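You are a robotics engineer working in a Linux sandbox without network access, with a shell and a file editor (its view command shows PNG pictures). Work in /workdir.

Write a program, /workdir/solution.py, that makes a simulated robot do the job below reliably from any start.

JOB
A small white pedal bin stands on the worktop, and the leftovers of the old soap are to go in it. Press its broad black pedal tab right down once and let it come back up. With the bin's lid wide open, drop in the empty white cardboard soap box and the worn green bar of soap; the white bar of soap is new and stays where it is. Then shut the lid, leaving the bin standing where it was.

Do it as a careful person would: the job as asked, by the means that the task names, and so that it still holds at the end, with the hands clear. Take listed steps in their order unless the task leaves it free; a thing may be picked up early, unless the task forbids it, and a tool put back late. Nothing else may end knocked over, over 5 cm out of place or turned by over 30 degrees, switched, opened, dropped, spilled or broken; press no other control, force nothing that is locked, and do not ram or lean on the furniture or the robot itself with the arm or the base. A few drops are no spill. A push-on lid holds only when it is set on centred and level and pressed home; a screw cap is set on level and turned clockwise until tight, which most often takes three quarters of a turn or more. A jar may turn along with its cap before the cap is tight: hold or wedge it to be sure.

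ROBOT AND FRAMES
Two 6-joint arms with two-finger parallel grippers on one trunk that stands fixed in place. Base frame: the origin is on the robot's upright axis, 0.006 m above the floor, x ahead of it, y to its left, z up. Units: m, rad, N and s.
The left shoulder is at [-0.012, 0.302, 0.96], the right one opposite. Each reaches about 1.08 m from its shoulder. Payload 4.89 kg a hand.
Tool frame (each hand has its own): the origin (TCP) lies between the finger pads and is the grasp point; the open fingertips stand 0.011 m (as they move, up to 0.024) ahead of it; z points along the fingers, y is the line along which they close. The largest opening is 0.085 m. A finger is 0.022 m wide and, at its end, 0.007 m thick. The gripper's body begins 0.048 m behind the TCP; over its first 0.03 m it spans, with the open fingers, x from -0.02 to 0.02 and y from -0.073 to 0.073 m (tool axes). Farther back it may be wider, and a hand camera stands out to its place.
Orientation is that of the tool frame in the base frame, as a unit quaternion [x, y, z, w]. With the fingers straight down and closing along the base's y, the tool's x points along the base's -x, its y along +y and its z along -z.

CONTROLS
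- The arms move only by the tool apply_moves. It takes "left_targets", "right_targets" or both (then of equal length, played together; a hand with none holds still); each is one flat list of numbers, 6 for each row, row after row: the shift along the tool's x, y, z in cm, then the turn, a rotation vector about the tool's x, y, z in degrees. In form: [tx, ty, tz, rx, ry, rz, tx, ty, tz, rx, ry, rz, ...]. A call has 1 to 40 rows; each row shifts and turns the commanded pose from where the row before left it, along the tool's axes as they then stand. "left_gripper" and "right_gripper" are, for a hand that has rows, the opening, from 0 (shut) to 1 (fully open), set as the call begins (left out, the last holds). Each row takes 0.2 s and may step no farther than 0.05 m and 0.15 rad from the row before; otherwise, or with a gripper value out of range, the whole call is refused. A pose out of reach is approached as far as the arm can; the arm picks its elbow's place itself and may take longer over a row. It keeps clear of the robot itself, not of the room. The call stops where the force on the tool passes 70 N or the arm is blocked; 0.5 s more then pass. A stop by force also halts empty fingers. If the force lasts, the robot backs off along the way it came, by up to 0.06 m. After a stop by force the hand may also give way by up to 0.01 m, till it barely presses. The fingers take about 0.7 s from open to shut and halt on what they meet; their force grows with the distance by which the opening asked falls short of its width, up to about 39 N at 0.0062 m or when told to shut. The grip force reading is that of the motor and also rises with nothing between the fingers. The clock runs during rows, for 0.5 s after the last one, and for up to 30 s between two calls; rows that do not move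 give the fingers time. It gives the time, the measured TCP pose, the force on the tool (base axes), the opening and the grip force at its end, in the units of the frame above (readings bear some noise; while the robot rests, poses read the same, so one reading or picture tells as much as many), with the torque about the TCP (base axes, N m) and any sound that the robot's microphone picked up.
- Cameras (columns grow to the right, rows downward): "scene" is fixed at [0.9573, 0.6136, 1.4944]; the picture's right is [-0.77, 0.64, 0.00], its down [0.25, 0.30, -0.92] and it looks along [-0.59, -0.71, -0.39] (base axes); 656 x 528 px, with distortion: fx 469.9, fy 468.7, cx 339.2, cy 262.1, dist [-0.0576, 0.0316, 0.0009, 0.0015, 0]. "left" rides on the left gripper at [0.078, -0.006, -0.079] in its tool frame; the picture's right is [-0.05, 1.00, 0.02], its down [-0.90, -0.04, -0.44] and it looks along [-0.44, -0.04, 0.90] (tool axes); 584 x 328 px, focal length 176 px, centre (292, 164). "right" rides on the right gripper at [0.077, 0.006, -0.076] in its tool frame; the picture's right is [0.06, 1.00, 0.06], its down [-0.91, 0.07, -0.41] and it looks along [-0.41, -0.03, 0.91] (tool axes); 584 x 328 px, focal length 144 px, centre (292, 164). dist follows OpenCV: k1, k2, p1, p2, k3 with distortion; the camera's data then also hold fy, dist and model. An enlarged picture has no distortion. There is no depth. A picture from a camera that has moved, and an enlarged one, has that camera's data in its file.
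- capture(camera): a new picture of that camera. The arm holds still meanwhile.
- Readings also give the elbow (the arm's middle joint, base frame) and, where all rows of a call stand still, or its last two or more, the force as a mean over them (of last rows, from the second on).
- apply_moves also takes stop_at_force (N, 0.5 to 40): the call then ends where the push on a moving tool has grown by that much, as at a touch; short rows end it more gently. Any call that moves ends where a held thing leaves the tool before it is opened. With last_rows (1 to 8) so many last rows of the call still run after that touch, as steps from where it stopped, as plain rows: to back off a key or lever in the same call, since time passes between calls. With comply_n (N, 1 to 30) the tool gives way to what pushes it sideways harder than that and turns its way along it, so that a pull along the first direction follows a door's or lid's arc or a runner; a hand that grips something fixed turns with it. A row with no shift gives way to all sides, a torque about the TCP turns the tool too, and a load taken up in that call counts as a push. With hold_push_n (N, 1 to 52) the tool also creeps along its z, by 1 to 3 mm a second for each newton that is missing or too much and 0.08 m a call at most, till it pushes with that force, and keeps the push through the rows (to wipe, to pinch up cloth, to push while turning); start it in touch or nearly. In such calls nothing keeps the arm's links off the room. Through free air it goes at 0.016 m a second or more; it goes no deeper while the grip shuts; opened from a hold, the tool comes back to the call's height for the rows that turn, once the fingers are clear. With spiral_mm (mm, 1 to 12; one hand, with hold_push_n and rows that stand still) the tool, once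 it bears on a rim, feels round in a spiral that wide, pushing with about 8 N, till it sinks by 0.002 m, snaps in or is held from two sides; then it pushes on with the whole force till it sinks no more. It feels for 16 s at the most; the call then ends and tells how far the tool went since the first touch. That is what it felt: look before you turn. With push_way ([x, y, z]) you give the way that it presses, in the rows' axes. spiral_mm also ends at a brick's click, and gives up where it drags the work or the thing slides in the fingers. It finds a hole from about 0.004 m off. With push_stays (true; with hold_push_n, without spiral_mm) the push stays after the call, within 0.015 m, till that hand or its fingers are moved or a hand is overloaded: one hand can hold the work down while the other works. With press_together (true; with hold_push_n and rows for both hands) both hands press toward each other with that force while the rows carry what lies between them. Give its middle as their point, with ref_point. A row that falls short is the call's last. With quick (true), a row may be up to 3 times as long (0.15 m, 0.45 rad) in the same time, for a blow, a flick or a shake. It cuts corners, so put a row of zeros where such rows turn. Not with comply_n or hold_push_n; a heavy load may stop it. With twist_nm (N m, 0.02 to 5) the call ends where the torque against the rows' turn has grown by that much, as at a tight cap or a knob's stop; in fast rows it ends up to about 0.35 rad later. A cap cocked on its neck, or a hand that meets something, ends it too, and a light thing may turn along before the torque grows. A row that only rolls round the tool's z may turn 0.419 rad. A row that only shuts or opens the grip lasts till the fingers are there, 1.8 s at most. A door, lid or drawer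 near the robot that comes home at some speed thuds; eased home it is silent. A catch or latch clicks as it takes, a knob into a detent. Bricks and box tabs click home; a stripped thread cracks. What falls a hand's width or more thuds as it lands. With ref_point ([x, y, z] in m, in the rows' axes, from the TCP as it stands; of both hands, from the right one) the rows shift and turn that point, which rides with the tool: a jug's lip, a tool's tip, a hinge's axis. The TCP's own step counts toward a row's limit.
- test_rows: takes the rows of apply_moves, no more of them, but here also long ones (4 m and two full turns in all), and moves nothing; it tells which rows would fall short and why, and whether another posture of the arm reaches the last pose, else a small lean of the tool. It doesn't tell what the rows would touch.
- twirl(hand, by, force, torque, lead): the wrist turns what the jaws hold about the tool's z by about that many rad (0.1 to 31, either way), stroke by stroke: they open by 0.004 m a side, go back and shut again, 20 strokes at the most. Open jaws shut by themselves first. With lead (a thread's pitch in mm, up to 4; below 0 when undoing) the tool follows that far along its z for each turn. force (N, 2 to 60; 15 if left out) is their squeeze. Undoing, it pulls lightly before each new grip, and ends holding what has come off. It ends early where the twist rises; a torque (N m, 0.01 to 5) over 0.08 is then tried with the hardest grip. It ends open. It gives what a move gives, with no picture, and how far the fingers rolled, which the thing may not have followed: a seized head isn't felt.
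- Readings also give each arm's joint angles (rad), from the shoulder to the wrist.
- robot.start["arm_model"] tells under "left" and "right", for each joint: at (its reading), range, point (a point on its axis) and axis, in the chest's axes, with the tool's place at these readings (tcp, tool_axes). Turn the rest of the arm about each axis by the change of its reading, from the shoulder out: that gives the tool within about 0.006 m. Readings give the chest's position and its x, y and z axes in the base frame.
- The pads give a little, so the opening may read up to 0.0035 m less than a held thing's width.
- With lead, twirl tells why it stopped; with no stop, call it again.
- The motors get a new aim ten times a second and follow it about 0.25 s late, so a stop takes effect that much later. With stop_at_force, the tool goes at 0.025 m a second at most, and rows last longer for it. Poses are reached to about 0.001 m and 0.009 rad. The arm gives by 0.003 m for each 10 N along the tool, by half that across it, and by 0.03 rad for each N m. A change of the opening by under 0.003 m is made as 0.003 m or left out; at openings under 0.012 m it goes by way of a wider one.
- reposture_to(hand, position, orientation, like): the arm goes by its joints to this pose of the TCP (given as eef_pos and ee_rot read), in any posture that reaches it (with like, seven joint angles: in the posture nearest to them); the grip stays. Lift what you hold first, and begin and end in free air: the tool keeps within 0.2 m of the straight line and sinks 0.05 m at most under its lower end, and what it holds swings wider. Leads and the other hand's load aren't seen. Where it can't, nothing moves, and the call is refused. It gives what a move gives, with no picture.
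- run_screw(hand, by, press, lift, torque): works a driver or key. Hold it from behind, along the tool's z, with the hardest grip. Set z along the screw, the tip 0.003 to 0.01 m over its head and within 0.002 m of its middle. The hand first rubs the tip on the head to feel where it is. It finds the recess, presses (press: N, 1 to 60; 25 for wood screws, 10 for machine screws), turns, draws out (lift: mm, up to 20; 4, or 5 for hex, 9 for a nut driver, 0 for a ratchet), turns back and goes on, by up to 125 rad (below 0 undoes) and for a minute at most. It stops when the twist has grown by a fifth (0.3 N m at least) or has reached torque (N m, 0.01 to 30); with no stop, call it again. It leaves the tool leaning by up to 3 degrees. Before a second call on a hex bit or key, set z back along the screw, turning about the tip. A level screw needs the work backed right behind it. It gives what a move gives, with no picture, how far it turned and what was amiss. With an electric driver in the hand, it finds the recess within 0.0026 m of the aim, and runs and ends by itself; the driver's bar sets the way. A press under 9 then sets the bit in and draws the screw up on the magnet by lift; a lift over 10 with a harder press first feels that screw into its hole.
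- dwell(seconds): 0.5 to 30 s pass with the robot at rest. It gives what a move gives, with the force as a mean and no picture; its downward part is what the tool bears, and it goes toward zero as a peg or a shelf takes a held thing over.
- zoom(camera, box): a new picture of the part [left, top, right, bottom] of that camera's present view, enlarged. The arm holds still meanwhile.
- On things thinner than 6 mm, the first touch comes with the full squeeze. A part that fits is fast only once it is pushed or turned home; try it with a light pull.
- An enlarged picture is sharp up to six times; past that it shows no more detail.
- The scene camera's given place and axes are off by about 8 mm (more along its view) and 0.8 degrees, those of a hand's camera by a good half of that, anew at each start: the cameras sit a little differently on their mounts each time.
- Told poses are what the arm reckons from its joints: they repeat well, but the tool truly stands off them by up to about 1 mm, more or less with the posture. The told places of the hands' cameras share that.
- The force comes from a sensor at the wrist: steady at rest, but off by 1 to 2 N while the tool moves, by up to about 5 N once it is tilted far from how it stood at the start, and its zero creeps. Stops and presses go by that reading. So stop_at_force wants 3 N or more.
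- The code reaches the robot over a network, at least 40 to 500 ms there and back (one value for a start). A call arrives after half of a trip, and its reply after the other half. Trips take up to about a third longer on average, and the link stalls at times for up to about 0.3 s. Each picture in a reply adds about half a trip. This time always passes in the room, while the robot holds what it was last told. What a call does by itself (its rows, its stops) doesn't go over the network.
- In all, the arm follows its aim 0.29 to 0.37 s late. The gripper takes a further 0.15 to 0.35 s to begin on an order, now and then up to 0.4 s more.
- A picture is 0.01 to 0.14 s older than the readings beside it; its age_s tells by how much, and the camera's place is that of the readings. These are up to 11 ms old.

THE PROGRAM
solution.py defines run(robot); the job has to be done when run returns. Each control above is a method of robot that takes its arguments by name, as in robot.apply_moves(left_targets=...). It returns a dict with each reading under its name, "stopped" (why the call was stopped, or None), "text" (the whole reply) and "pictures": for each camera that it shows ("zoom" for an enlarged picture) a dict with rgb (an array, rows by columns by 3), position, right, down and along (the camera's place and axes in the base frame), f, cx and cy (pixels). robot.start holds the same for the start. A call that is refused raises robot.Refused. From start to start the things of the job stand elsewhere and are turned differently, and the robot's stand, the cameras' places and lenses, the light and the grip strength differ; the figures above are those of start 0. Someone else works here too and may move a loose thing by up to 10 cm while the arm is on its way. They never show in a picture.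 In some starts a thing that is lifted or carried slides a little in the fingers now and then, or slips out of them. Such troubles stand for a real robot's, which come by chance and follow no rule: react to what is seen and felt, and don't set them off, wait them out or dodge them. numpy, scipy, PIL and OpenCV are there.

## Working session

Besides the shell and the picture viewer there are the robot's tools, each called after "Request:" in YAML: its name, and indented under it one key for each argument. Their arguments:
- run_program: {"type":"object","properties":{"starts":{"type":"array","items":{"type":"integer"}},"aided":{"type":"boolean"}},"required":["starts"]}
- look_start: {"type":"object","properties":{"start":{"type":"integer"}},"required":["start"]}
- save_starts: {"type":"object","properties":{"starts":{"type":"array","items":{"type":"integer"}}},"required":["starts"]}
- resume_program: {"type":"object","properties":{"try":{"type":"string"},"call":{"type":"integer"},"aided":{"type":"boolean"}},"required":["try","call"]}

Start 0 reads:
time_s: 0.0
left_eef_pos: [0.3819, 0.0676, 1.3756]
left_ee_rot: [0.0, 1.0, 0.0, 0.0]
left_contact_force: [0.0, 0.0, 0.0]
left_moment: [0.0, 0.0, 0.0]
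left_width: 0.0853
left_finger_force: 0.1
left_joint angles: [0.546, 0.103, 0.0, 0.826, 0.929, 1.571, 0.546]
left_elbow: [0.094, 0.3911, 1.3829]
right_eef_pos: [0.318, -0.2226, 1.4001]
right_ee_rot: [0.0, 1.0, 0.0, 0.001]
right_contact_force: [0.0, 0.0, 0.0]
right_moment: [0.0, 0.0, 0.0]
right_width: 0.0853
right_finger_force: 0.1
right_joint angles: [0.229, -0.218, 0.0, 1.038, 0.824, 1.573, 0.229]
right_elbow: [-0.0311, -0.4338, 1.375]
chest position: [0.0, -0.0, 0.9599]
chest axes: [[1.0, 0.0, 0.0], [0.0, 1.0, 0.0], [0.0, 0.0, 1.0]]
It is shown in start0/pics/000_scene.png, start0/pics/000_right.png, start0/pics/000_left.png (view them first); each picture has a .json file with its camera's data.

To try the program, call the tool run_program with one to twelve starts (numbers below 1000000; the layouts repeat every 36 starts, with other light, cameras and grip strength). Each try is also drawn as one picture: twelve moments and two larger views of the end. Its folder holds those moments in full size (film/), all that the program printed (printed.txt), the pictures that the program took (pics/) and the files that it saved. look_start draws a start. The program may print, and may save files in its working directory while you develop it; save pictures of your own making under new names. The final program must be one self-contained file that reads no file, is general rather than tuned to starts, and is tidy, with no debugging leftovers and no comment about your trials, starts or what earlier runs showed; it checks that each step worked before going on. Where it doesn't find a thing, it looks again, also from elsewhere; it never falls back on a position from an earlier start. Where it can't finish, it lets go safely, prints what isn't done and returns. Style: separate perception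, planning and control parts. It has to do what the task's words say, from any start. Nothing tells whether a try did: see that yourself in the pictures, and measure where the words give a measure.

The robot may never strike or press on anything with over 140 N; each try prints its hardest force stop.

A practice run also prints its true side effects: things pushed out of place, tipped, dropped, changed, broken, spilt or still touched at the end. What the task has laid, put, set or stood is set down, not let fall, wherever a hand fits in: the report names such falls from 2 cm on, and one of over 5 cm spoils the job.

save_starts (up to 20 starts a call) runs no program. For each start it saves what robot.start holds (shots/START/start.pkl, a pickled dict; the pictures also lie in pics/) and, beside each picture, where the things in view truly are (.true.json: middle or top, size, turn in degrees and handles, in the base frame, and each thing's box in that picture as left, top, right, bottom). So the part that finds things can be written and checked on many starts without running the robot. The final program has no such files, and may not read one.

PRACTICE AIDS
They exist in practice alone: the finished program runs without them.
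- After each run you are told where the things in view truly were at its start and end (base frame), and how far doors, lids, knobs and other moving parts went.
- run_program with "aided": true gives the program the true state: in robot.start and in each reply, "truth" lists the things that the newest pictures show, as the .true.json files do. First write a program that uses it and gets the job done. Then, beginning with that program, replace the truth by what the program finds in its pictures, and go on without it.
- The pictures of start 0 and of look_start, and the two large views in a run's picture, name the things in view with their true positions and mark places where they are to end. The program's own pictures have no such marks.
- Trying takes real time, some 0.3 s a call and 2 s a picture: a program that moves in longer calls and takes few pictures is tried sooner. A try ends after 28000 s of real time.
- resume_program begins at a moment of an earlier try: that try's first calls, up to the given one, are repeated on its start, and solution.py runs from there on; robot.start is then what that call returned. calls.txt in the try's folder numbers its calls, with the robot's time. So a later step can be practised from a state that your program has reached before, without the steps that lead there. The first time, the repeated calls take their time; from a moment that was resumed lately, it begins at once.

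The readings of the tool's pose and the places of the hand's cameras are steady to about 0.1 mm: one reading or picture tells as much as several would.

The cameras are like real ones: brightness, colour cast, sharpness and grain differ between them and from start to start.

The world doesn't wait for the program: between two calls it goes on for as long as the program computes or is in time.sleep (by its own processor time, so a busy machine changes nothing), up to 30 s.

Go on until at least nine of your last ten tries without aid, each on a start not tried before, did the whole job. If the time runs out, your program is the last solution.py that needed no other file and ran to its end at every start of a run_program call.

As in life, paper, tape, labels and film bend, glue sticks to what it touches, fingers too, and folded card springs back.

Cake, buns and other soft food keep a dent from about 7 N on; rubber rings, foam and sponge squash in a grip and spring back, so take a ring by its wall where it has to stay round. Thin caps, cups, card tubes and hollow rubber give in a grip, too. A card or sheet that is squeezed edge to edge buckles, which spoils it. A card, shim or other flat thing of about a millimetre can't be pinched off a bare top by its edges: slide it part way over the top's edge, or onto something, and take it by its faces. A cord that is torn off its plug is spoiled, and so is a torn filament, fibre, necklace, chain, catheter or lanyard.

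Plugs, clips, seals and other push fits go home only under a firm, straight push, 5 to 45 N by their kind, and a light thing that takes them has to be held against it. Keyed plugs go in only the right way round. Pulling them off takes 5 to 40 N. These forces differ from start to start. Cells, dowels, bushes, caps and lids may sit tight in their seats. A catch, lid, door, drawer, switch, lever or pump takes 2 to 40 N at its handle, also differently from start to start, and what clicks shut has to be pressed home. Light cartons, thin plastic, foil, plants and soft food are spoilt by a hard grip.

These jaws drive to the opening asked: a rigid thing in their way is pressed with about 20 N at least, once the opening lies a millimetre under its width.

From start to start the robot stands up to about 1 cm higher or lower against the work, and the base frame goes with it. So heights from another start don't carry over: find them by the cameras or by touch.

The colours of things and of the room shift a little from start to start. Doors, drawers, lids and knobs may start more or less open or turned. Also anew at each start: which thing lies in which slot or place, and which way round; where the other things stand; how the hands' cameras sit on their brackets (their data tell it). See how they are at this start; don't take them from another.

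```bash
cd /workdir; ls -laR . | head -50; cat start0/pics/*.json; nproc; python3 -V
```

```text
.:
total 16
drwxr-xr-x  4 agent agent 4096 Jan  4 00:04 .
drwxr-xr-x 22 root  root  4096 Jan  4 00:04 ..
drwxr-xr-x  2 agent agent 4096 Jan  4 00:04 pics
drwxr-xr-x  3 agent agent 4096 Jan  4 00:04 start0

./pics:
total 8
drwxr-xr-x 2 agent agent 4096 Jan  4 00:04 .
drwxr-xr-x 4 agent agent 4096 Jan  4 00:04 ..

./start0:
total 12
drwxr-xr-x 3 agent agent 4096 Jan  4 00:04 .
drwxr-xr-x 4 agent agent 4096 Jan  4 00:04 ..
drwxr-xr-x 2 agent agent 4096 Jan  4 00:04 pics

./start0/pics:
total 1072
drwxr-xr-x 2 agent agent   4096 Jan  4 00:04 .
drwxr-xr-x 3 agent agent   4096 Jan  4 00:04 ..
-rw-r--r-- 1 agent agent    200 Jan  1  1970 000_left.json
-rw-r--r-- 1 agent agent 285684 Jan  1  1970 000_left.png
-rw-r--r-- 1 agent agent    199 Jan  1  1970 000_right.json
-rw-r--r-- 1 agent agent 259672 Jan  1  1970 000_right.png
-rw-r--r-- 1 agent agent    276 Jan  1  1970 000_scene.json
-rw-r--r-- 1 agent agent 527841 Jan  1  1970 000_scene.png
{"position": [0.3036, 0.0631, 1.4547], "right": [0.0533, 0.9984, -0.0211], "down": [0.8971, -0.0385, 0.4402], "along": [0.4387, -0.0425, -0.8976], "f": 175.8, "cx": 292.0, "cy": 164.0, "age_s": 0.032}{"position": [0.2409, -0.217, 1.4761], "right": [-0.0549, 0.9969, -0.0557], "down": [0.9077, 0.073, 0.4134], "along": [0.4162, -0.0279, -0.9088], "f": 143.9, "cx": 292.0, "cy": 164.0, "age_s": 0.038}{"position": [0.9573, 0.6136, 1.4944], "right": [-0.7705, 0.6374, 0.0], "down": [0.2471, 0.2987, -0.9218], "along": [-0.5875, -0.7103, -0.3877], "f": 469.9, "cx": 339.2, "cy": 262.1, "fy": 468.7, "dist": [-0.0576, 0.0316, 0.0009, 0.0015, 0], "model": "radial", "age_s": 0.107}2
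Python 3.13.15
```

View /workdir/start0/pics/000_scene.png

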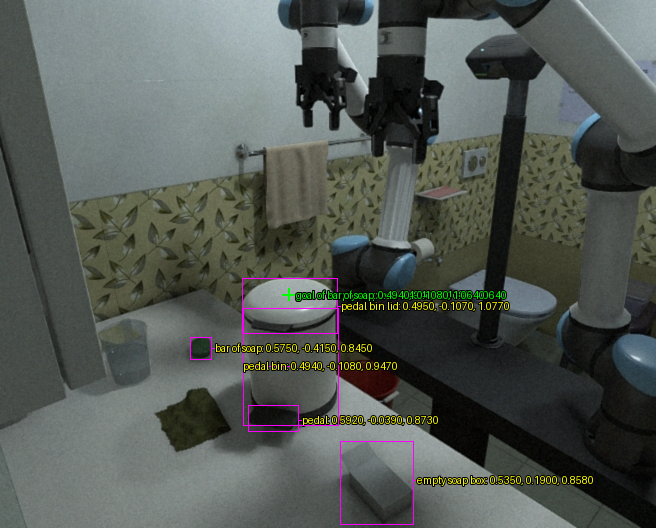

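View /workdir/start0/pics/000_right.png

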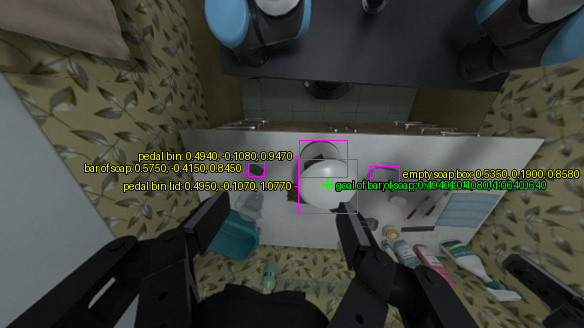

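View /workdir/start0/pics/000_left.png

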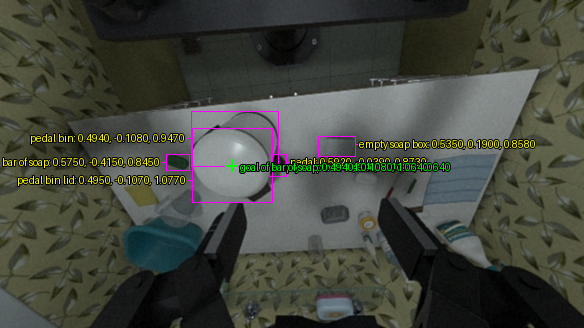

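Request:
save_starts:
  starts: [0,1,2,3,4,5,6,7,8,9,10,11,12,13,14,15,16,17,18,19]

```text
shots/0: start.pkl, pics/000_scene.true.json, pics/000_right.true.json, pics/000_left.true.json
shots/1: start.pkl, pics/000_scene.true.json, pics/000_right.true.json, pics/000_left.true.json
shots/2: start.pkl, pics/000_scene.true.json, pics/000_right.true.json, pics/000_left.true.json
shots/3: start.pkl, pics/000_scene.true.json, pics/000_right.true.json, pics/000_left.true.json
shots/4: start.pkl, pics/000_scene.true.json, pics/000_right.true.json, pics/000_left.true.json
shots/5: start.pkl, pics/000_scene.true.json, pics/000_right.true.json, pics/000_left.true.json
shots/6: start.pkl, pics/000_scene.true.json, pics/000_right.true.json, pics/000_left.true.json
shots/7: start.pkl, pics/000_scene.true.json, pics/000_right.true.json, pics/000_left.true.json
shots/8: start.pkl, pics/000_scene.true.json, pics/000_right.true.json, pics/000_left.true.json
shots/9: start.pkl, pics/000_scene.true.json, pics/000_right.true.json, pics/000_left.true.json
shots/10: start.pkl, pics/000_scene.true.json, pics/000_right.true.json, pics/000_left.true.json
shots/11: start.pkl, pics/000_scene.true.json, pics/000_right.true.json, pics/000_left.true.json
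shots/12: start.pkl, pics/000_scene.true.json, pics/000_right.true.json, pics/000_left.true.json
shots/13: start.pkl, pics/000_scene.true.json, pics/000_right.true.json, pics/000_left.true.json
shots/14: start.pkl, pics/000_scene.true.json, pics/000_right.true.json, pics/000_left.true.json
shots/15: start.pkl, pics/000_scene.true.json, pics/000_right.true.json, pics/000_left.true.json
shots/16: start.pkl, pics/000_scene.true.json, pics/000_right.true.json, pics/000_left.true.json
shots/17: start.pkl, pics/000_scene.true.json, pics/000_right.true.json, pics/000_left.true.json
shots/18: start.pkl, pics/000_scene.true.json, pics/000_right.true.json, pics/000_left.true.json
shots/19: start.pkl, pics/000_scene.true.json, pics/000_right.true.json, pics/000_left.true.json
```

```bash
cd /workdir; ls shots/0 shots/0/pics; cat shots/0/pics/*.true.json; python3 -c "
import pickle
d=pickle.load(open('shots/0/start.pkl','rb'))
for k,v in d.items():
    if k=='pictures':
        for c,p in v.items():
            print(c,{a:(b if a!='rgb' else b.shape) for a,b in p.items()})
    else: print(k,repr(v))
"; pip list 2>/dev/null
```

```text
shots/0:
pics
start.pkl

shots/0/pics:
000_left.json
000_left.png
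000_left.true.json
000_right.json
000_right.png
000_right.true.json
000_scene.json
000_scene.png
000_scene.true.json
{"time_s": 0.0, "things": [{"name": "pedal", "centre": [0.592, -0.039, 0.873], "handles": [[0.594, -0.037, 0.878]], "moves": "turns", "axis": [-0.58, 0.82, 0.0], "pivot": [0.441, -0.146, 0.87], "now": -0.0, "shut_open": [0.0, 6.0], "box": [269, 154, 286, 176]}, {"name": "pedal bin lid", "centre": [0.495, -0.107, 1.077], "handles": [[0.581, -0.046, 1.065]], "moves": "turns", "axis": [0.58, -0.82, 0.0], "pivot": [0.416, -0.163, 1.063], "now": -0.0, "shut_open": [0.0, 94.0], "box": [192, 128, 272, 202]}, {"name": "empty soap box", "centre": [0.535, 0.19, 0.858], "size": [0.121, 0.062, 0.047], "yaw": -95.0, "tilt": 0, "foot_top_z": [0.834, 0.881], "box": [318, 136, 355, 156]}, {"name": "pedal bin", "centre": [0.494, -0.108, 0.947], "size": [0.19, 0.19, 0.225], "yaw": 125.0, "tilt": 0, "foot_top_z": [0.834, 1.059], "box": [191, 111, 278, 166]}, {"name": "bar of soap", "centre": [0.575, -0.415, 0.845], "size": [0.079, 0.051, 0.022], "yaw": 65.0, "tilt": 0, "foot_top_z": [0.834, 0.856], "box": [166, 154, 189, 170]}]}{"time_s": 0.0, "things": [{"name": "pedal", "centre": [0.592, -0.039, 0.873], "handles": [[0.594, -0.037, 0.878]], "moves": "turns", "axis": [-0.58, 0.82, 0.0], "pivot": [0.441, -0.146, 0.87], "now": -0.0, "shut_open": [0.0, 6.0]}, {"name": "pedal bin lid", "centre": [0.495, -0.107, 1.077], "handles": [[0.581, -0.046, 1.065]], "moves": "turns", "axis": [0.58, -0.82, 0.0], "pivot": [0.416, -0.163, 1.063], "now": -0.0, "shut_open": [0.0, 94.0], "box": [298, 159, 357, 213]}, {"name": "empty soap box", "centre": [0.535, 0.19, 0.858], "size": [0.121, 0.062, 0.047], "yaw": -95.0, "tilt": 0, "foot_top_z": [0.834, 0.881], "box": [370, 166, 399, 183]}, {"name":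 "pedal bin", "centre": [0.494, -0.108, 0.947], "size": [0.19, 0.19, 0.225], "yaw": 125.0, "tilt": 0, "foot_top_z": [0.834, 1.059], "box": [299, 140, 347, 177]}, {"name": "bar of soap", "centre": [0.575, -0.415, 0.845], "size": [0.079, 0.051, 0.022], "yaw": 65.0, "tilt": 0, "foot_top_z": [0.834, 0.856], "box": [248, 163, 264, 176]}]}{"time_s": 0.0, "things": [{"name": "pedal", "centre": [0.592, -0.039, 0.873], "handles": [[0.594, -0.037, 0.878]], "moves": "turns", "axis": [-0.58, 0.82, 0.0], "pivot": [0.441, -0.146, 0.87], "now": -0.0, "shut_open": [0.0, 6.0], "box": [248, 405, 298, 431]}, {"name": "pedal bin lid", "centre": [0.495, -0.107, 1.077], "handles": [[0.581, -0.046, 1.065]], "moves": "turns", "axis": [0.58, -0.82, 0.0], "pivot": [0.416, -0.163, 1.063], "now": -0.0, "shut_open": [0.0, 94.0], "box": [242, 278, 337, 333]}, {"name": "empty soap box", "centre": [0.535, 0.19, 0.858], "size": [0.121, 0.062, 0.047], "yaw": -95.0, "tilt": 0, "foot_top_z": [0.834, 0.881], "box": [340, 441, 413, 524]}, {"name": "pedal bin", "centre": [0.494, -0.108, 0.947], "size": [0.19, 0.19, 0.225], "yaw": 125.0, "tilt": 0, "foot_top_z": [0.834, 1.059], "box": [243, 308, 338, 425]}, {"name": "bar of soap", "centre": [0.575, -0.415, 0.845], "size": [0.079, 0.051, 0.022], "yaw": 65.0, "tilt": 0, "foot_top_z": [0.834, 0.856], "box": [190, 337, 211, 359]}]}stopped None
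text 'time_s: 0.0\nleft_eef_pos: [0.3819, 0.0676, 1.3756]\nleft_ee_rot: [0.0, 1.0, 0.0, 0.0]\nleft_contact_force: [0.0, 0.0, 0.0]\nleft_moment: [0.0, 0.0, 0.0]\nleft_width: 0.0853\nleft_finger_force: 0.1\nleft_joint angles: [0.546, 0.103, 0.0, 0.826, 0.929, 1.571, 0.546]\nleft_elbow: [0.094, 0.3911, 1.3829]\nright_eef_pos: [0.318, -0.2226, 1.4001]\nright_ee_rot: [0.0, 1.0, 0.0, 0.001]\nright_contact_force: [0.0, 0.0, 0.0]\nright_moment: [0.0, 0.0, 0.0]\nright_width: 0.0853\nright_finger_force: 0.1\nright_joint angles: [0.229, -0.218, 0.0, 1.038, 0.824, 1.573, 0.229]\nright_elbow: [-0.0311, -0.4338, 1.375]\nchest position: [0.0, -0.0, 0.9599]\nchest axes: [[1.0, 0.0, 0.0], [0.0, 1.0, 0.0], [0.0, 0.0, 1.0]]'
time_s 0.0
left_eef_pos [0.3819, 0.0676, 1.3756]
left_ee_rot [0.0, 1.0, 0.0, 0.0]
left_contact_force [0.0, 0.0, 0.0]
left_moment [0.0, 0.0, 0.0]
left_width 0.0853
left_finger_force 0.1
left_joint angles [0.546, 0.103, 0.0, 0.826, 0.929, 1.571, 0.546]
left_elbow [0.094, 0.3911, 1.3829]
right_eef_pos [0.318, -0.2226, 1.4001]
right_ee_rot [0.0, 1.0, 0.0, 0.001]
right_contact_force [0.0, 0.0, 0.0]
right_moment [0.0, 0.0, 0.0]
right_width 0.0853
right_finger_force 0.1
right_joint angles [0.229, -0.218, 0.0, 1.038, 0.824, 1.573, 0.229]
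right_elbow [-0.0311, -0.4338, 1.375]
chest position [0.0, -0.0, 0.9599]
chest axes [[1.0, 0.0, 0.0], [0.0, 1.0, 0.0], [0.0, 0.0, 1.0]]
scene {'position': array([0.9573, 0.6136, 1.4944]), 'right': array([-0.7705,  0.6374,  0.    ]), 'down': array([ 0.2471,  0.2987, -0.9218]), 'along': array([-0.5875, -0.7103, -0.3877]), 'f': 469.9, 'cx': 339.2, 'cy': 262.1, 'fy': 468.7, 'dist': array([-0.0576,  0.0316,  0.0009,  0.0015,  0.    ]), 'model': 'radial', 'age_s': 0.107, 'rgb': (528, 656, 3)}
right {'position': array([ 0.2409, -0.217 ,  1.4761]), 'right': array([-0.0549,  0.9969, -0.0557]), 'down': array([0.9077, 0.073 , 0.4134]), 'along': array([ 0.4162, -0.0279, -0.9088]), 'f': 143.9, 'cx': 292.0, 'cy': 164.0, 'age_s': 0.038, 'rgb': (328, 584, 3)}
left {'position': array([0.3036, 0.0631, 1.4547]), 'right': array([ 0.0533,  0.9984, -0.0211]), 'down': array([ 0.8971, -0.0385,  0.4402]), 'along': array([ 0.4387, -0.0425, -0.8976]), 'f': 175.8, 'cx': 292.0, 'cy': 164.0, 'age_s': 0.032, 'rgb': (328, 584, 3)}
arm_model {'left': {'at': [0.54559, 0.10367, 0.0, 0.82519, 0.92904, 1.57045, 0.54576], 'range': [[-2.96706, 2.96706], [-1.65806, 1.95477], [0.0, 0.0], [0.03491, 2.86234], [-1.15192, 4.76475], [-2.96706, 2.96706], [-3.05433, 3.05433]], 'point': [[0.06, 0.42, 0.0], [-0.0116, 0.302, 0.0], [-0.0116, 0.302, 0.0], [0.094, 0.3912, 0.4227], [0.3623, 0.2283, 0.6574], [0.2964, 0.1197, 0.6574], [0.3819, 0.0678, 0.5574]], 'axis': [[0.0, 0.0, -1.0], [0.519, 0.8548, 0.0], [0.0, 0.0, 0.0], [0.519, 0.8548, 0.0], [-0.519, -0.8548, 0.0], [0.8548, -0.519, 0.0001], [0.0, 0.0003, 1.0]], 'slides': [False, False, False, False, False, False, False], 'tcp': [0.3819, 0.0677, 0.4154], 'tool_axes': [[-1.0, -0.0001, 0.0], [-0.0001, 1.0, -0.0003], [0.0, -0.0003, -1.0]]}, 'right': {'at': [0.22829, -0.21729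, 0.0, 1.03917, 0.82345, 1.57184, 0.22829], 'range': [[-2.96706, 2.96706], [-1.65806, 1.95477], [0.0, 0.0], [0.03491, 2.86234], [-1.15192, 4.76475], [-2.96706, 2.96706], [-3.05433, 3.05433]], 'point': [[0.06, -0.42, 0.0], [0.0288, -0.2856, 0.0], [0.0288, -0.2856, 0.0], [-0.0309, -0.4339, 0.415], [0.2488, -0.3689, 0.6819], [0.22, -0.2452, 0.6819], [0.3176, -0.2227, 0.5821]], 'axis': [[0.0, 0.0, 1.0], [-0.2263, 0.9741, 0.0], [0.0, 0.0, 0.0], [-0.2263, 0.9741, 0.0], [0.2263, -0.9741, 0.0], [-0.974, -0.2263, -0.0016], [0.0019, -0.0007, -1.0]], 'slides': [False, False, False, False, False, False, False], 'tcp': [0.3179, -0.2228, 0.44], 'tool_axes': [[-1.0, 0.0, -0.0019], [0.0, 1.0, -0.0007], [0.0019, -0.0007, -1.0]]}}
```

```bash
cd /workdir; mkdir -p dev; cat > dev/tab.py <<'E'
import json,pickle,sys,glob,os,numpy as np
for s in sorted(int(x) for x in os.listdir('shots')):
    T={}
    for c in ['scene','left','right']:
        for t in json.load(open(f'shots/{s}/pics/000_{c}.true.json'))['things']:
            T.setdefault(t['name'],t)
            if 'box' in t: T[t['name']].setdefault('seen',[]).append(c[0])
    d=pickle.load(open(f'shots/{s}/start.pkl','rb'))
    print('==',s,'L',d['left_eef_pos'],d['left_ee_rot'],'R',d['right_eef_pos'],d['right_ee_rot'],'cam',d['pictures']['scene']['position'],[round(d['pictures'][c]['f']) for c in ['scene','left','right']], d['chest position'])
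    for n,t in T.items():
        print('   ',n,{k:v for k,v in t.items() if k not in('name','box','moves','tilt')})
E
python3 dev/tab.py
```

```text
== 0 L [0.3819, 0.0676, 1.3756] [0.0, 1.0, 0.0, 0.0] R [0.318, -0.2226, 1.4001] [0.0, 1.0, 0.0, 0.001] cam [0.9573 0.6136 1.4944] [470, 176, 144] [0.0, -0.0, 0.9599]
    pedal {'centre': [0.592, -0.039, 0.873], 'handles': [[0.594, -0.037, 0.878]], 'axis': [-0.58, 0.82, 0.0], 'pivot': [0.441, -0.146, 0.87], 'now': -0.0, 'shut_open': [0.0, 6.0], 'seen': ['s', 'l']}
    pedal bin lid {'centre': [0.495, -0.107, 1.077], 'handles': [[0.581, -0.046, 1.065]], 'axis': [0.58, -0.82, 0.0], 'pivot': [0.416, -0.163, 1.063], 'now': -0.0, 'shut_open': [0.0, 94.0], 'seen': ['s', 'l', 'r']}
    empty soap box {'centre': [0.535, 0.19, 0.858], 'size': [0.121, 0.062, 0.047], 'yaw': -95.0, 'foot_top_z': [0.834, 0.881], 'seen': ['s', 'l', 'r']}
    pedal bin {'centre': [0.494, -0.108, 0.947], 'size': [0.19, 0.19, 0.225], 'yaw': 125.0, 'foot_top_z': [0.834, 1.059], 'seen': ['s', 'l', 'r']}
    bar of soap {'centre': [0.575, -0.415, 0.845], 'size': [0.079, 0.051, 0.022], 'yaw': 65.0, 'foot_top_z': [0.834, 0.856], 'seen': ['s', 'l', 'r']}
== 1 L [0.3814, 0.0729, 1.378] [-0.001, 1.0, -0.001, 0.0] R [0.364, -0.3036, 1.3779] [-0.001, 1.0, 0.0, 0.001] cam [ 0.0412 -0.0786  2.1201] [626, 143, 171] [0.0, 0.0001, 0.9599]
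    pedal {'centre': [0.352, -0.072, 0.876], 'handles': [[0.349, -0.072, 0.881]], 'axis': [-0.15, -0.99, 0.0], 'pivot': [0.535, -0.1, 0.873], 'now': -0.0, 'shut_open': [0.0, 6.0], 'seen': ['s', 'l', 'r']}
    pedal bin lid {'centre': [0.469, -0.09, 1.08], 'handles': [[0.365, -0.074, 1.068]], 'axis': [0.15, 0.99, 0.0], 'pivot': [0.564, -0.104, 1.066], 'now': -0.0, 'shut_open': [0.0, 94.0], 'seen': ['s', 'l', 'r']}
    empty soap box {'centre': [0.42, 0.259, 0.86], 'size': [0.121, 0.062, 0.047], 'yaw': 82.0, 'foot_top_z': [0.837, 0.883], 'seen': ['s', 'l', 'r']}
    pedal bin {'centre': [0.471, -0.09, 0.949], 'size': [0.19, 0.19, 0.225], 'yaw': -99.0, 'foot_top_z': [0.837, 1.062], 'seen': ['s', 'l', 'r']}
    bar of soap {'centre': [0.374, -0.485, 0.848], 'size': [0.079, 0.051, 0.022], 'yaw': 59.0, 'foot_top_z': [0.837, 0.858], 'seen': ['s', 'l', 'r']}
== 2 L [0.3635, 0.1365, 1.4] [0.0, 1.0, 0.0, 0.0] R [0.3548, -0.1566, 1.3771] [0.0, 1.0, 0.0, 0.0] cam [ 0.7548 -0.3138  2.0937] [529, 166, 144] [-0.0003, -0.0, 0.96]
    pedal {'centre': [0.506, -0.055, 0.875], 'handles': [[0.505, -0.057, 0.88]], 'axis': [0.78, -0.63, 0.0], 'pivot': [0.623, 0.089, 0.872], 'now': -0.0, 'shut_open': [0.0, 6.0], 'seen': ['s', 'l', 'r']}
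    pedal bin lid {'centre': [0.581, 0.037, 1.079], 'handles': [[0.515, -0.045, 1.067]], 'axis': [-0.78, 0.63, 0.0], 'pivot': [0.642, 0.112, 1.065], 'now': -0.0, 'shut_open': [0.0, 94.0], 'seen': ['s', 'l', 'r']}
    empty soap box {'centre': [0.515, 0.264, 0.86], 'size': [0.121, 0.062, 0.047], 'yaw': -141.0, 'foot_top_z': [0.836, 0.883], 'seen': ['s', 'l', 'r']}
    pedal bin {'centre': [0.582, 0.038, 0.949], 'size': [0.19, 0.19, 0.225], 'yaw': -39.0, 'foot_top_z': [0.836, 1.061], 'seen': ['s', 'l', 'r']}
    bar of soap {'centre': [0.593, -0.447, 0.847], 'size': [0.079, 0.051, 0.022], 'yaw': -14.0, 'foot_top_z': [0.836, 0.858], 'seen': ['s', 'l', 'r']}
== 3 L [0.3813, 0.0723, 1.3906] [0.001, 1.0, 0.0, 0.0] R [0.3203, -0.2199, 1.3909] [0.001, 1.0, 0.0, 0.001] cam [-0.     -0.7288  1.5205] [479, 144, 146] [-0.0, -0.0, 0.9601]
    pedal {'centre': [0.653, -0.151, 0.888], 'handles': [[0.656, -0.152, 0.893]], 'axis': [0.21, 0.98, 0.0], 'pivot': [0.472, -0.113, 0.885], 'now': -0.0, 'shut_open': [0.0, 6.0], 'seen': ['s']}
    pedal bin lid {'centre': [0.537, -0.127, 1.092], 'handles': [[0.64, -0.149, 1.08]], 'axis': [-0.21, -0.98, 0.0], 'pivot': [0.443, -0.107, 1.078], 'now': -0.0, 'shut_open': [0.0, 94.0], 'seen': ['s', 'l', 'r']}
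    empty soap box {'centre': [0.526, 0.137, 0.873], 'size': [0.121, 0.062, 0.047], 'yaw': -92.0, 'foot_top_z': [0.849, 0.896], 'seen': ['s', 'l', 'r']}
    pedal bin {'centre': [0.536, -0.127, 0.962], 'size': [0.19, 0.19, 0.225], 'yaw': 78.0, 'foot_top_z': [0.849, 1.074], 'seen': ['s', 'l', 'r']}
    bar of soap {'centre': [0.422, -0.271, 0.86], 'size': [0.079, 0.051, 0.022], 'yaw': 121.0, 'foot_top_z': [0.849, 0.871], 'seen': ['s', 'l', 'r']}
== 4 L [0.3416, 0.1837, 1.3897] [0.0, 1.0, 0.0, 0.0] R [0.3785, -0.0845, 1.3897] [-0.001, 1.0, 0.0, 0.0] cam [0.6716 0.4737 2.1028] [520, 160, 170] [-0.0001, -0.0001, 0.9601]
    pedal {'centre': [0.553, 0.031, 0.888], 'handles': [[0.55, 0.03, 0.893]], 'axis': [0.33, -0.95, 0.0], 'pivot': [0.728, 0.091, 0.885], 'now': -0.0, 'shut_open': [0.0, 6.0], 'seen': ['s', 'l', 'r']}
    pedal bin lid {'centre': [0.665, 0.07, 1.092], 'handles': [[0.565, 0.035, 1.08]], 'axis': [-0.33, 0.95, 0.0], 'pivot': [0.756, 0.101, 1.078], 'now': -0.0, 'shut_open': [0.0, 94.0], 'seen': ['s', 'l', 'r']}
    empty soap box {'centre': [0.551, 0.536, 0.872], 'size': [0.121, 0.062, 0.047], 'yaw': -114.0, 'foot_top_z': [0.849, 0.895], 'seen': ['s', 'l', 'r']}
    pedal bin {'centre': [0.666, 0.07, 0.961], 'size': [0.19, 0.19, 0.225], 'yaw': -71.0, 'foot_top_z': [0.849, 1.074], 'seen': ['s', 'l', 'r']}
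    bar of soap {'centre': [0.55, -0.194, 0.86], 'size': [0.079, 0.051, 0.022], 'yaw': 178.0, 'foot_top_z': [0.849, 0.87], 'seen': ['s', 'l', 'r']}
== 5 L [0.3395, 0.1884, 1.4083] [0.001, 1.0, 0.0, 0.0] R [0.3735, -0.1057, 1.4197] [0.001, 1.0, 0.0, -0.001] cam [ 0.2832 -0.6789  1.4445] [415, 158, 151] [-0.0001, 0.0, 0.9601]
    pedal {'centre': [0.603, 0.135, 0.879], 'handles': [[0.601, 0.137, 0.884]], 'axis': [-0.69, -0.72, 0.0], 'pivot': [0.737, 0.007, 0.876], 'now': -0.0, 'shut_open': [0.0, 6.0], 'seen': ['s', 'l', 'r']}
    pedal bin lid {'centre': [0.689, 0.053, 1.083], 'handles': [[0.612, 0.126, 1.071]], 'axis': [0.69, 0.72, 0.0], 'pivot': [0.758, -0.014, 1.069], 'now': -0.0, 'shut_open': [0.0, 94.0], 'seen': ['s', 'l', 'r']}
    empty soap box {'centre': [0.458, 0.378, 0.863], 'size': [0.121, 0.062, 0.047], 'yaw': -154.0, 'foot_top_z': [0.84, 0.886], 'seen': ['s', 'l', 'r']}
    pedal bin {'centre': [0.69, 0.052, 0.952], 'size': [0.19, 0.19, 0.225], 'yaw': -134.0, 'foot_top_z': [0.84, 1.065], 'seen': ['s', 'l', 'r']}
    bar of soap {'centre': [0.438, -0.118, 0.851], 'size': [0.079, 0.051, 0.022], 'yaw': 50.0, 'foot_top_z': [0.84, 0.861], 'seen': ['s', 'l', 'r']}
== 6 L [0.3345, 0.1969, 1.3874] [0.0, 1.0, 0.0, 0.0] R [0.3801, -0.0782, 1.3874] [0.0, 1.0, 0.0, 0.001] cam [0.5088 0.1539 2.1096] [700, 159, 159] [0.0001, 0.0, 0.9601]
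    pedal {'centre': [0.455, 0.173, 0.885], 'handles': [[0.454, 0.176, 0.89]], 'axis': [-0.97, -0.22, 0.0], 'pivot': [0.496, -0.007, 0.882], 'now': -0.0, 'shut_open': [0.0, 6.0], 'seen': ['s', 'l', 'r']}
    pedal bin lid {'centre': [0.481, 0.057, 1.089], 'handles': [[0.458, 0.16, 1.077]], 'axis': [0.97, 0.22, 0.0], 'pivot': [0.503, -0.037, 1.075], 'now': -0.0, 'shut_open': [0.0, 94.0], 'seen': ['s', 'l', 'r']}
    empty soap box {'centre': [0.398, 0.394, 0.869], 'size': [0.121, 0.062, 0.047], 'yaw': -6.0, 'foot_top_z': [0.846, 0.893], 'seen': ['s', 'l', 'r']}
    pedal bin {'centre': [0.482, 0.056, 0.958], 'size': [0.19, 0.19, 0.225], 'yaw': -167.0, 'foot_top_z': [0.846, 1.071], 'seen': ['s', 'l', 'r']}
    bar of soap {'centre': [0.56, -0.127, 0.857], 'size': [0.079, 0.051, 0.022], 'yaw': 85.0, 'foot_top_z': [0.846, 0.868], 'seen': ['s', 'r']}
== 7 L [0.385, 0.0532, 1.3748] [-0.001, 1.0, 0.0, 0.0] R [0.3822, -0.282, 1.3744] [0.0, 1.0, 0.0, 0.0] cam [0.926  0.4967 1.5051] [460, 148, 154] [0.0001, 0.0001, 0.96]
    pedal {'centre': [0.464, -0.04, 0.873], 'handles': [[0.464, -0.037, 0.878]], 'axis': [-0.99, 0.17, 0.0], 'pivot': [0.432, -0.222, 0.87], 'now': -0.0, 'shut_open': [0.0, 6.0], 'seen': ['s', 'l']}
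    pedal bin lid {'centre': [0.443, -0.157, 1.077], 'handles': [[0.461, -0.053, 1.065]], 'axis': [0.99, -0.17, 0.0], 'pivot': [0.427, -0.252, 1.063], 'now': -0.0, 'shut_open': [0.0, 94.0], 'seen': ['s', 'l', 'r']}
    empty soap box {'centre': [0.498, 0.086, 0.857], 'size': [0.121, 0.062, 0.047], 'yaw': 102.0, 'foot_top_z': [0.834, 0.881], 'seen': ['s', 'l', 'r']}
    pedal bin {'centre': [0.443, -0.158, 0.946], 'size': [0.19, 0.19, 0.225], 'yaw': 170.0, 'foot_top_z': [0.834, 1.059], 'seen': ['s', 'l', 'r']}
    bar of soap {'centre': [0.462, -0.418, 0.845], 'size': [0.079, 0.051, 0.022], 'yaw': 49.0, 'foot_top_z': [0.834, 0.856], 'seen': ['s', 'l', 'r']}
== 8 L [0.3632, 0.1367, 1.3795] [0.0, 1.0, 0.0, 0.0] R [0.3311, -0.2022, 1.3804] [0.001, 1.0, 0.001, 0.002] cam [-0.134  -0.6575  1.3645] [604, 172, 152] [-0.0001, 0.0, 0.9601]
    pedal {'centre': [0.586, -0.182, 0.877], 'handles': [[0.587, -0.185, 0.882]], 'axis': [0.99, 0.17, 0.0], 'pivot': [0.555, 0.0, 0.874], 'now': -0.0, 'shut_open': [0.0, 6.0], 'seen': ['s', 'l', 'r']}
    pedal bin lid {'centre': [0.566, -0.066, 1.081], 'handles': [[0.584, -0.17, 1.069]], 'axis': [-0.99, -0.17, 0.0], 'pivot': [0.55, 0.03, 1.067], 'now': -0.0, 'shut_open': [0.0, 94.0], 'seen': ['s', 'l', 'r']}
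    empty soap box {'centre': [0.542, 0.296, 0.862], 'size': [0.121, 0.062, 0.047], 'yaw': 80.0, 'foot_top_z': [0.838, 0.885], 'seen': ['s', 'l', 'r']}
    pedal bin {'centre': [0.566, -0.064, 0.951], 'size': [0.19, 0.19, 0.225], 'yaw': 10.0, 'foot_top_z': [0.838, 1.063], 'seen': ['s', 'l', 'r']}
    bar of soap {'centre': [0.516, -0.303, 0.849], 'size': [0.079, 0.051, 0.022], 'yaw': -94.0, 'foot_top_z': [0.838, 0.86], 'seen': ['s', 'l', 'r']}
== 9 L [0.349, 0.1689, 1.4187] [0.0, 1.0, 0.0, 0.0] R [0.3603, -0.145, 1.4191] [-0.001, 1.0, 0.0, 0.0] cam [0.5825 0.2058 2.1352] [654, 144, 143] [-0.0, -0.0002, 0.9598]
    pedal {'centre': [0.692, 0.143, 0.875], 'handles': [[0.693, 0.146, 0.88]], 'axis': [-0.96, 0.28, 0.0], 'pivot': [0.641, -0.035, 0.872], 'now': -0.0, 'shut_open': [0.0, 6.0], 'seen': ['s', 'l', 'r']}
    pedal bin lid {'centre': [0.659, 0.029, 1.079], 'handles': [[0.689, 0.13, 1.067]], 'axis': [0.96, -0.28, 0.0], 'pivot': [0.633, -0.064, 1.065], 'now': -0.0, 'shut_open': [0.0, 94.0], 'seen': ['s', 'l', 'r']}
    empty soap box {'centre': [0.517, 0.351, 0.859], 'size': [0.121, 0.062, 0.047], 'yaw': 43.0, 'foot_top_z': [0.836, 0.883], 'seen': ['s', 'l', 'r']}
    pedal bin {'centre': [0.659, 0.027, 0.948], 'size': [0.19, 0.19, 0.225], 'yaw': 164.0, 'foot_top_z': [0.836, 1.061], 'seen': ['s', 'l', 'r']}
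    bar of soap {'centre': [0.603, -0.375, 0.847], 'size': [0.079, 0.051, 0.022], 'yaw': 53.0, 'foot_top_z': [0.836, 0.858], 'seen': ['s', 'l', 'r']}
== 10 L [0.3554, 0.1563, 1.3896] [0.0, 1.0, 0.0, 0.0] R [0.3726, -0.1082, 1.4208] [0.0, 1.0, 0.0, 0.0] cam [0.3651 0.0852 2.1881] [612, 155, 173] [-0.0002, -0.0001, 0.9599]
    pedal {'centre': [0.383, 0.031, 0.887], 'handles': [[0.38, 0.031, 0.892]], 'axis': [-0.08, -1.0, 0.0], 'pivot': [0.568, 0.016, 0.884], 'now': -0.0, 'shut_open': [0.0, 6.0], 'seen': ['s', 'l', 'r']}
    pedal bin lid {'centre': [0.502, 0.022, 1.091], 'handles': [[0.396, 0.03, 1.079]], 'axis': [0.08, 1.0, 0.0], 'pivot': [0.598, 0.014, 1.077], 'now': -0.0, 'shut_open': [0.0, 94.0], 'seen': ['s', 'l', 'r']}
    empty soap box {'centre': [0.598, 0.319, 0.872], 'size': [0.121, 0.062, 0.047], 'yaw': -107.0, 'foot_top_z': [0.848, 0.895], 'seen': ['s', 'l', 'r']}
    pedal bin {'centre': [0.503, 0.021, 0.961], 'size': [0.19, 0.19, 0.225], 'yaw': -95.0, 'foot_top_z': [0.848, 1.073], 'seen': ['s', 'l', 'r']}
    bar of soap {'centre': [0.505, -0.365, 0.859], 'size': [0.079, 0.051, 0.022], 'yaw': -30.0, 'foot_top_z': [0.848, 0.87], 'seen': ['s', 'l', 'r']}
== 11 L [0.3694, 0.1187, 1.3932] [-0.001, 1.0, 0.0, 0.001] R [0.3366, -0.1928, 1.4196] [0.0, 1.0, 0.0, 0.0] cam [ 0.4297 -0.384   2.1133] [525, 153, 168] [-0.0001, 0.0001, 0.9602]
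    pedal {'centre': [0.403, -0.135, 0.87], 'handles': [[0.401, -0.138, 0.875]], 'axis': [0.8, -0.6, 0.0], 'pivot': [0.514, 0.013, 0.867], 'now': -0.0, 'shut_open': [0.0, 6.0], 'seen': ['s', 'l', 'r']}
    pedal bin lid {'centre': [0.474, -0.04, 1.074], 'handles': [[0.411, -0.125, 1.062]], 'axis': [-0.8, 0.6, 0.0], 'pivot': [0.532, 0.037, 1.06], 'now': -0.0, 'shut_open': [0.0, 94.0], 'seen': ['s', 'l', 'r']}
    empty soap box {'centre': [0.51, 0.324, 0.855], 'size': [0.121, 0.062, 0.047], 'yaw': -40.0, 'foot_top_z': [0.831, 0.878], 'seen': ['s', 'l', 'r']}
    pedal bin {'centre': [0.475, -0.039, 0.944], 'size': [0.19, 0.19, 0.225], 'yaw': -37.0, 'foot_top_z': [0.831, 1.056], 'seen': ['s', 'l', 'r']}
    bar of soap {'centre': [0.402, -0.447, 0.842], 'size': [0.079, 0.051, 0.022], 'yaw': 112.0, 'foot_top_z': [0.831, 0.853], 'seen': ['s', 'l', 'r']}
== 12 L [0.3743, 0.1014, 1.3762] [-0.001, 1.0, 0.0, 0.0] R [0.3303, -0.2033, 1.3759] [0.0, 1.0, 0.0, 0.0] cam [ 0.6957 -0.4479  2.1488] [548, 165, 171] [-0.0, -0.0, 0.96]
    pedal {'centre': [0.457, -0.112, 0.873], 'handles': [[0.454, -0.114, 0.878]], 'axis': [0.41, -0.91, 0.0], 'pivot': [0.626, -0.037, 0.87], 'now': -0.0, 'shut_open': [0.0, 6.0], 'seen': ['s', 'l', 'r']}
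    pedal bin lid {'centre': [0.565, -0.064, 1.077], 'handles': [[0.468, -0.107, 1.065]], 'axis': [-0.41, 0.91, 0.0], 'pivot': [0.653, -0.025, 1.063], 'now': -0.0, 'shut_open': [0.0, 94.0], 'seen': ['s', 'l', 'r']}
    empty soap box {'centre': [0.538, 0.334, 0.858], 'size': [0.121, 0.062, 0.047], 'yaw': -88.0, 'foot_top_z': [0.834, 0.881], 'seen': ['s', 'l', 'r']}
    pedal bin {'centre': [0.566, -0.064, 0.947], 'size': [0.19, 0.19, 0.225], 'yaw': -66.0, 'foot_top_z': [0.834, 1.059], 'seen': ['s', 'l', 'r']}
    bar of soap {'centre': [0.528, -0.565, 0.845], 'size': [0.079, 0.051, 0.022], 'yaw': -77.0, 'foot_top_z': [0.834, 0.856], 'seen': ['s', 'l', 'r']}
== 13 L [0.3521, 0.1631, 1.4151] [0.0, 1.0, 0.0, 0.0] R [0.352, -0.162, 1.3717] [0.0, 1.0, 0.0, 0.0] cam [-0.0968 -0.6039  1.3749] [661, 171, 151] [-0.0, -0.0001, 0.9599]
    pedal {'centre': [0.784, 0.001, 0.869], 'handles': [[0.786, 0.0, 0.874]], 'axis': [0.37, 0.93, 0.0], 'pivot': [0.612, 0.07, 0.866], 'now': -0.0, 'shut_open': [0.0, 6.0], 'seen': ['s', 'r']}
    pedal bin lid {'centre': [0.673, 0.045, 1.073], 'handles': [[0.771, 0.006, 1.061]], 'axis': [-0.37, -0.93, 0.0], 'pivot': [0.584, 0.081, 1.059], 'now': -0.0, 'shut_open': [0.0, 94.0], 'seen': ['s', 'l', 'r']}
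    empty soap box {'centre': [0.467, 0.133, 0.854], 'size': [0.121, 0.062, 0.047], 'yaw': 90.0, 'foot_top_z': [0.83, 0.877], 'seen': ['s', 'l', 'r']}
    pedal bin {'centre': [0.672, 0.046, 0.943], 'size': [0.19, 0.19, 0.225], 'yaw': 68.0, 'foot_top_z': [0.83, 1.055], 'seen': ['s', 'l', 'r']}
    bar of soap {'centre': [0.421, -0.126, 0.841], 'size': [0.079, 0.051, 0.022], 'yaw': 36.0, 'foot_top_z': [0.83, 0.852], 'seen': ['s', 'l', 'r']}
== 14 L [0.3549, 0.1572, 1.3727] [0.0, 1.0, 0.0, 0.0] R [0.3529, -0.1603, 1.3727] [-0.003, 1.0, -0.001, 0.0] cam [0.7048 0.2047 2.0882] [639, 176, 149] [0.0, -0.0, 0.96]
    pedal {'centre': [0.755, 0.061, 0.871], 'handles': [[0.758, 0.062, 0.876]], 'axis': [-0.34, 0.94, 0.0], 'pivot': [0.581, -0.002, 0.868], 'now': -0.0, 'shut_open': [0.0, 6.0], 'seen': ['s']}
    pedal bin lid {'centre': [0.643, 0.021, 1.075], 'handles': [[0.743, 0.056, 1.063]], 'axis': [0.34, -0.94, 0.0], 'pivot': [0.553, -0.012, 1.061], 'now': -0.0, 'shut_open': [0.0, 94.0], 'seen': ['s', 'l', 'r']}
    empty soap box {'centre': [0.481, 0.291, 0.855], 'size': [0.121, 0.062, 0.047], 'yaw': -31.0, 'foot_top_z': [0.832, 0.878], 'seen': ['s', 'l', 'r']}
    pedal bin {'centre': [0.642, 0.02, 0.944], 'size': [0.19, 0.19, 0.225], 'yaw': 110.0, 'foot_top_z': [0.832, 1.057], 'seen': ['s', 'l', 'r']}
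    bar of soap {'centre': [0.481, -0.469, 0.843], 'size': [0.079, 0.051, 0.022], 'yaw': -72.0, 'foot_top_z': [0.832, 0.853], 'seen': ['s', 'l', 'r']}
== 15 L [0.3616, 0.1395, 1.3757] [-0.001, 1.0, -0.001, -0.001] R [0.3721, -0.1086, 1.3755] [-0.001, 1.0, 0.001, 0.0] cam [ 0.4474 -0.0954  2.1743] [514, 165, 144] [-0.0, -0.0, 0.96]
    pedal {'centre': [0.507, -0.042, 0.873], 'handles': [[0.507, -0.045, 0.878]], 'axis': [0.98, -0.18, 0.0], 'pivot': [0.542, 0.14, 0.87], 'now': -0.0, 'shut_open': [0.0, 6.0], 'seen': ['s', 'l', 'r']}
    pedal bin lid {'centre': [0.529, 0.074, 1.077], 'handles': [[0.51, -0.029, 1.065]], 'axis': [-0.98, 0.18, 0.0], 'pivot': [0.547, 0.169, 1.063], 'now': -0.0, 'shut_open': [0.0, 94.0], 'seen': ['s', 'l', 'r']}
    empty soap box {'centre': [0.457, 0.39, 0.858], 'size': [0.121, 0.062, 0.047], 'yaw': -112.0, 'foot_top_z': [0.834, 0.881], 'seen': ['s', 'l', 'r']}
    pedal bin {'centre': [0.53, 0.076, 0.947], 'size': [0.19, 0.19, 0.225], 'yaw': -11.0, 'foot_top_z': [0.834, 1.059], 'seen': ['s', 'l', 'r']}
    bar of soap {'centre': [0.517, -0.387, 0.845], 'size': [0.079, 0.051, 0.022], 'yaw': -97.0, 'foot_top_z': [0.834, 0.856], 'seen': ['s', 'l', 'r']}
== 16 L [0.3878, 0.0171, 1.3769] [0.0, 1.0, 0.001, 0.0] R [0.3504, -0.3198, 1.4222] [0.001, 1.0, 0.001, 0.001] cam [ 0.399  -0.2511  2.1427] [683, 152, 161] [-0.0, 0.0, 0.9601]
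    pedal {'centre': [0.419, -0.102, 0.875], 'handles': [[0.417, -0.101, 0.88]], 'axis': [-0.22, -0.98, 0.0], 'pivot': [0.6, -0.143, 0.872], 'now': -0.0, 'shut_open': [0.0, 6.0], 'seen': ['s', 'l', 'r']}
    pedal bin lid {'centre': [0.535, -0.128, 1.079], 'handles': [[0.432, -0.105, 1.067]], 'axis': [0.22, 0.98, 0.0], 'pivot': [0.629, -0.15, 1.065], 'now': -0.0, 'shut_open': [0.0, 94.0], 'seen': ['s', 'l', 'r']}
    empty soap box {'centre': [0.505, 0.137, 0.859], 'size': [0.121, 0.062, 0.047], 'yaw': 83.0, 'foot_top_z': [0.836, 0.883], 'seen': ['s', 'l', 'r']}
    pedal bin {'centre': [0.536, -0.128, 0.948], 'size': [0.19, 0.19, 0.225], 'yaw': -103.0, 'foot_top_z': [0.836, 1.061], 'seen': ['s', 'l', 'r']}
    bar of soap {'centre': [0.573, -0.477, 0.847], 'size': [0.079, 0.051, 0.022], 'yaw': -41.0, 'foot_top_z': [0.836, 0.858], 'seen': ['s', 'l', 'r']}
== 17 L [0.3326, 0.1996, 1.3843] [0.001, 1.0, 0.0, -0.001] R [0.3677, -0.1241, 1.385] [0.0, 1.0, 0.0, 0.0] cam [-0.0054 -0.6696  1.4407] [468, 139, 140] [-0.0, 0.0, 0.9599]
    pedal {'centre': [0.465, -0.014, 0.883], 'handles': [[0.462, -0.015, 0.888]], 'axis': [0.47, -0.88, 0.0], 'pivot': [0.628, 0.073, 0.88], 'now': -0.0, 'shut_open': [0.0, 6.0], 'seen': ['s', 'l', 'r']}
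    pedal bin lid {'centre': [0.57, 0.042, 1.087], 'handles': [[0.476, -0.008, 1.075]], 'axis': [-0.47, 0.88, 0.0], 'pivot': [0.655, 0.087, 1.073], 'now': -0.0, 'shut_open': [0.0, 94.0], 'seen': ['s', 'l', 'r']}
    empty soap box {'centre': [0.523, 0.365, 0.867], 'size': [0.121, 0.062, 0.047], 'yaw': 129.0, 'foot_top_z': [0.844, 0.89], 'seen': ['s', 'l', 'r']}
    pedal bin {'centre': [0.571, 0.042, 0.956], 'size': [0.19, 0.19, 0.225], 'yaw': -62.0, 'foot_top_z': [0.844, 1.069], 'seen': ['s', 'l', 'r']}
    bar of soap {'centre': [0.474, -0.22, 0.855], 'size': [0.079, 0.051, 0.022], 'yaw': -21.0, 'foot_top_z': [0.844, 0.865], 'seen': ['s', 'l', 'r']}
== 18 L [0.363, 0.1378, 1.3855] [-0.001, 1.0, 0.0, 0.001] R [0.3681, -0.1212, 1.3853] [-0.001, 1.0, 0.001, 0.001] cam [-0.1717 -0.7082  1.3797] [700, 170, 151] [0.0, -0.0, 0.96]
    pedal {'centre': [0.438, -0.031, 0.883], 'handles': [[0.436, -0.032, 0.888]], 'axis': [0.53, -0.85, 0.0], 'pivot': [0.595, 0.068, 0.88], 'now': -0.0, 'shut_open': [0.0, 6.0], 'seen': ['s', 'l', 'r']}
    pedal bin lid {'centre': [0.539, 0.033, 1.087], 'handles': [[0.449, -0.024, 1.075]], 'axis': [-0.53, 0.85, 0.0], 'pivot': [0.62, 0.084, 1.073], 'now': -0.0, 'shut_open': [0.0, 94.0], 'seen': ['s', 'l', 'r']}
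    empty soap box {'centre': [0.456, 0.348, 0.867], 'size': [0.121, 0.062, 0.047], 'yaw': 69.0, 'foot_top_z': [0.844, 0.891], 'seen': ['s', 'l', 'r']}
    pedal bin {'centre': [0.54, 0.033, 0.956], 'size': [0.19, 0.19, 0.225], 'yaw': -58.0, 'foot_top_z': [0.844, 1.069], 'seen': ['s', 'l', 'r']}
    bar of soap {'centre': [0.516, -0.328, 0.855], 'size': [0.079, 0.051, 0.022], 'yaw': 159.0, 'foot_top_z': [0.844, 0.866], 'seen': ['s', 'l', 'r']}
== 19 L [0.3186, 0.2217, 1.4404] [0.0, 1.0, 0.0, 0.0] R [0.3645, -0.1336, 1.4109] [0.0, 1.0, 0.0, -0.001] cam [ 0.0734 -0.6635  1.4605] [431, 142, 164] [-0.0, -0.0001, 0.9601]
    pedal {'centre': [0.616, -0.016, 0.888], 'handles': [[0.615, -0.018, 0.893]], 'axis': [0.94, -0.35, 0.0], 'pivot': [0.68, 0.158, 0.885], 'now': -0.0, 'shut_open': [0.0, 6.0], 'seen': ['s', 'l', 'r']}
    pedal bin lid {'centre': [0.657, 0.095, 1.092], 'handles': [[0.62, -0.003, 1.08]], 'axis': [-0.94, 0.35, 0.0], 'pivot': [0.691, 0.186, 1.078], 'now': -0.0, 'shut_open': [0.0, 94.0], 'seen': ['s', 'l', 'r']}
    empty soap box {'centre': [0.426, 0.424, 0.873], 'size': [0.121, 0.062, 0.047], 'yaw': 131.0, 'foot_top_z': [0.849, 0.896], 'seen': ['s', 'l', 'r']}
    pedal bin {'centre': [0.658, 0.097, 0.962], 'size': [0.19, 0.19, 0.225], 'yaw': -20.0, 'foot_top_z': [0.849, 1.074], 'seen': ['s', 'l', 'r']}
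    bar of soap {'centre': [0.476, -0.198, 0.86], 'size': [0.079, 0.051, 0.022], 'yaw': 135.0, 'foot_top_z': [0.849, 0.871], 'seen': ['s', 'l', 'r']}
```

```bash
cd /workdir; cat > dev/mont.py <<'E'
import sys
from PIL import Image, ImageDraw
def mont(files,out,cols=3,scale=1.0,labels=None):
    ims=[Image.open(f).convert('RGB') if isinstance(f,str) else Image.fromarray(f) for f in files]
    ims=[i.resize((int(i.width*scale),int(i.height*scale)),Image.LANCZOS) for i in ims]
    w=max(i.width for i in ims);h=max(i.height for i in ims)
    rows=(len(ims)+cols-1)//cols
    M=Image.new('RGB',(w*cols,h*rows))
    for k,i in enumerate(ims):
        ImageDraw.Draw(i).text((3,3),str(labels[k] if labels else (files[k][-40:] if isinstance(files[k],str) else k)),fill=(255,255,0))
        M.paste(i,(k%cols*w,k//cols*h))
    M.save(out)
if __name__=='__main__':
    mont(sys.argv[4:],sys.argv[1],int(sys.argv[2]),float(sys.argv[3]))
E
python3 dev/mont.py dev/m1.png 3 1 shots/{0,1,2,3,4,5,6,7,8}/pics/000_scene.png; python3 dev/mont.py dev/m2.png 3 1 shots/{0,1,2,3,4,5,6,7,8,9,10,11}/pics/000_left.png
```

```text
(no output)
```

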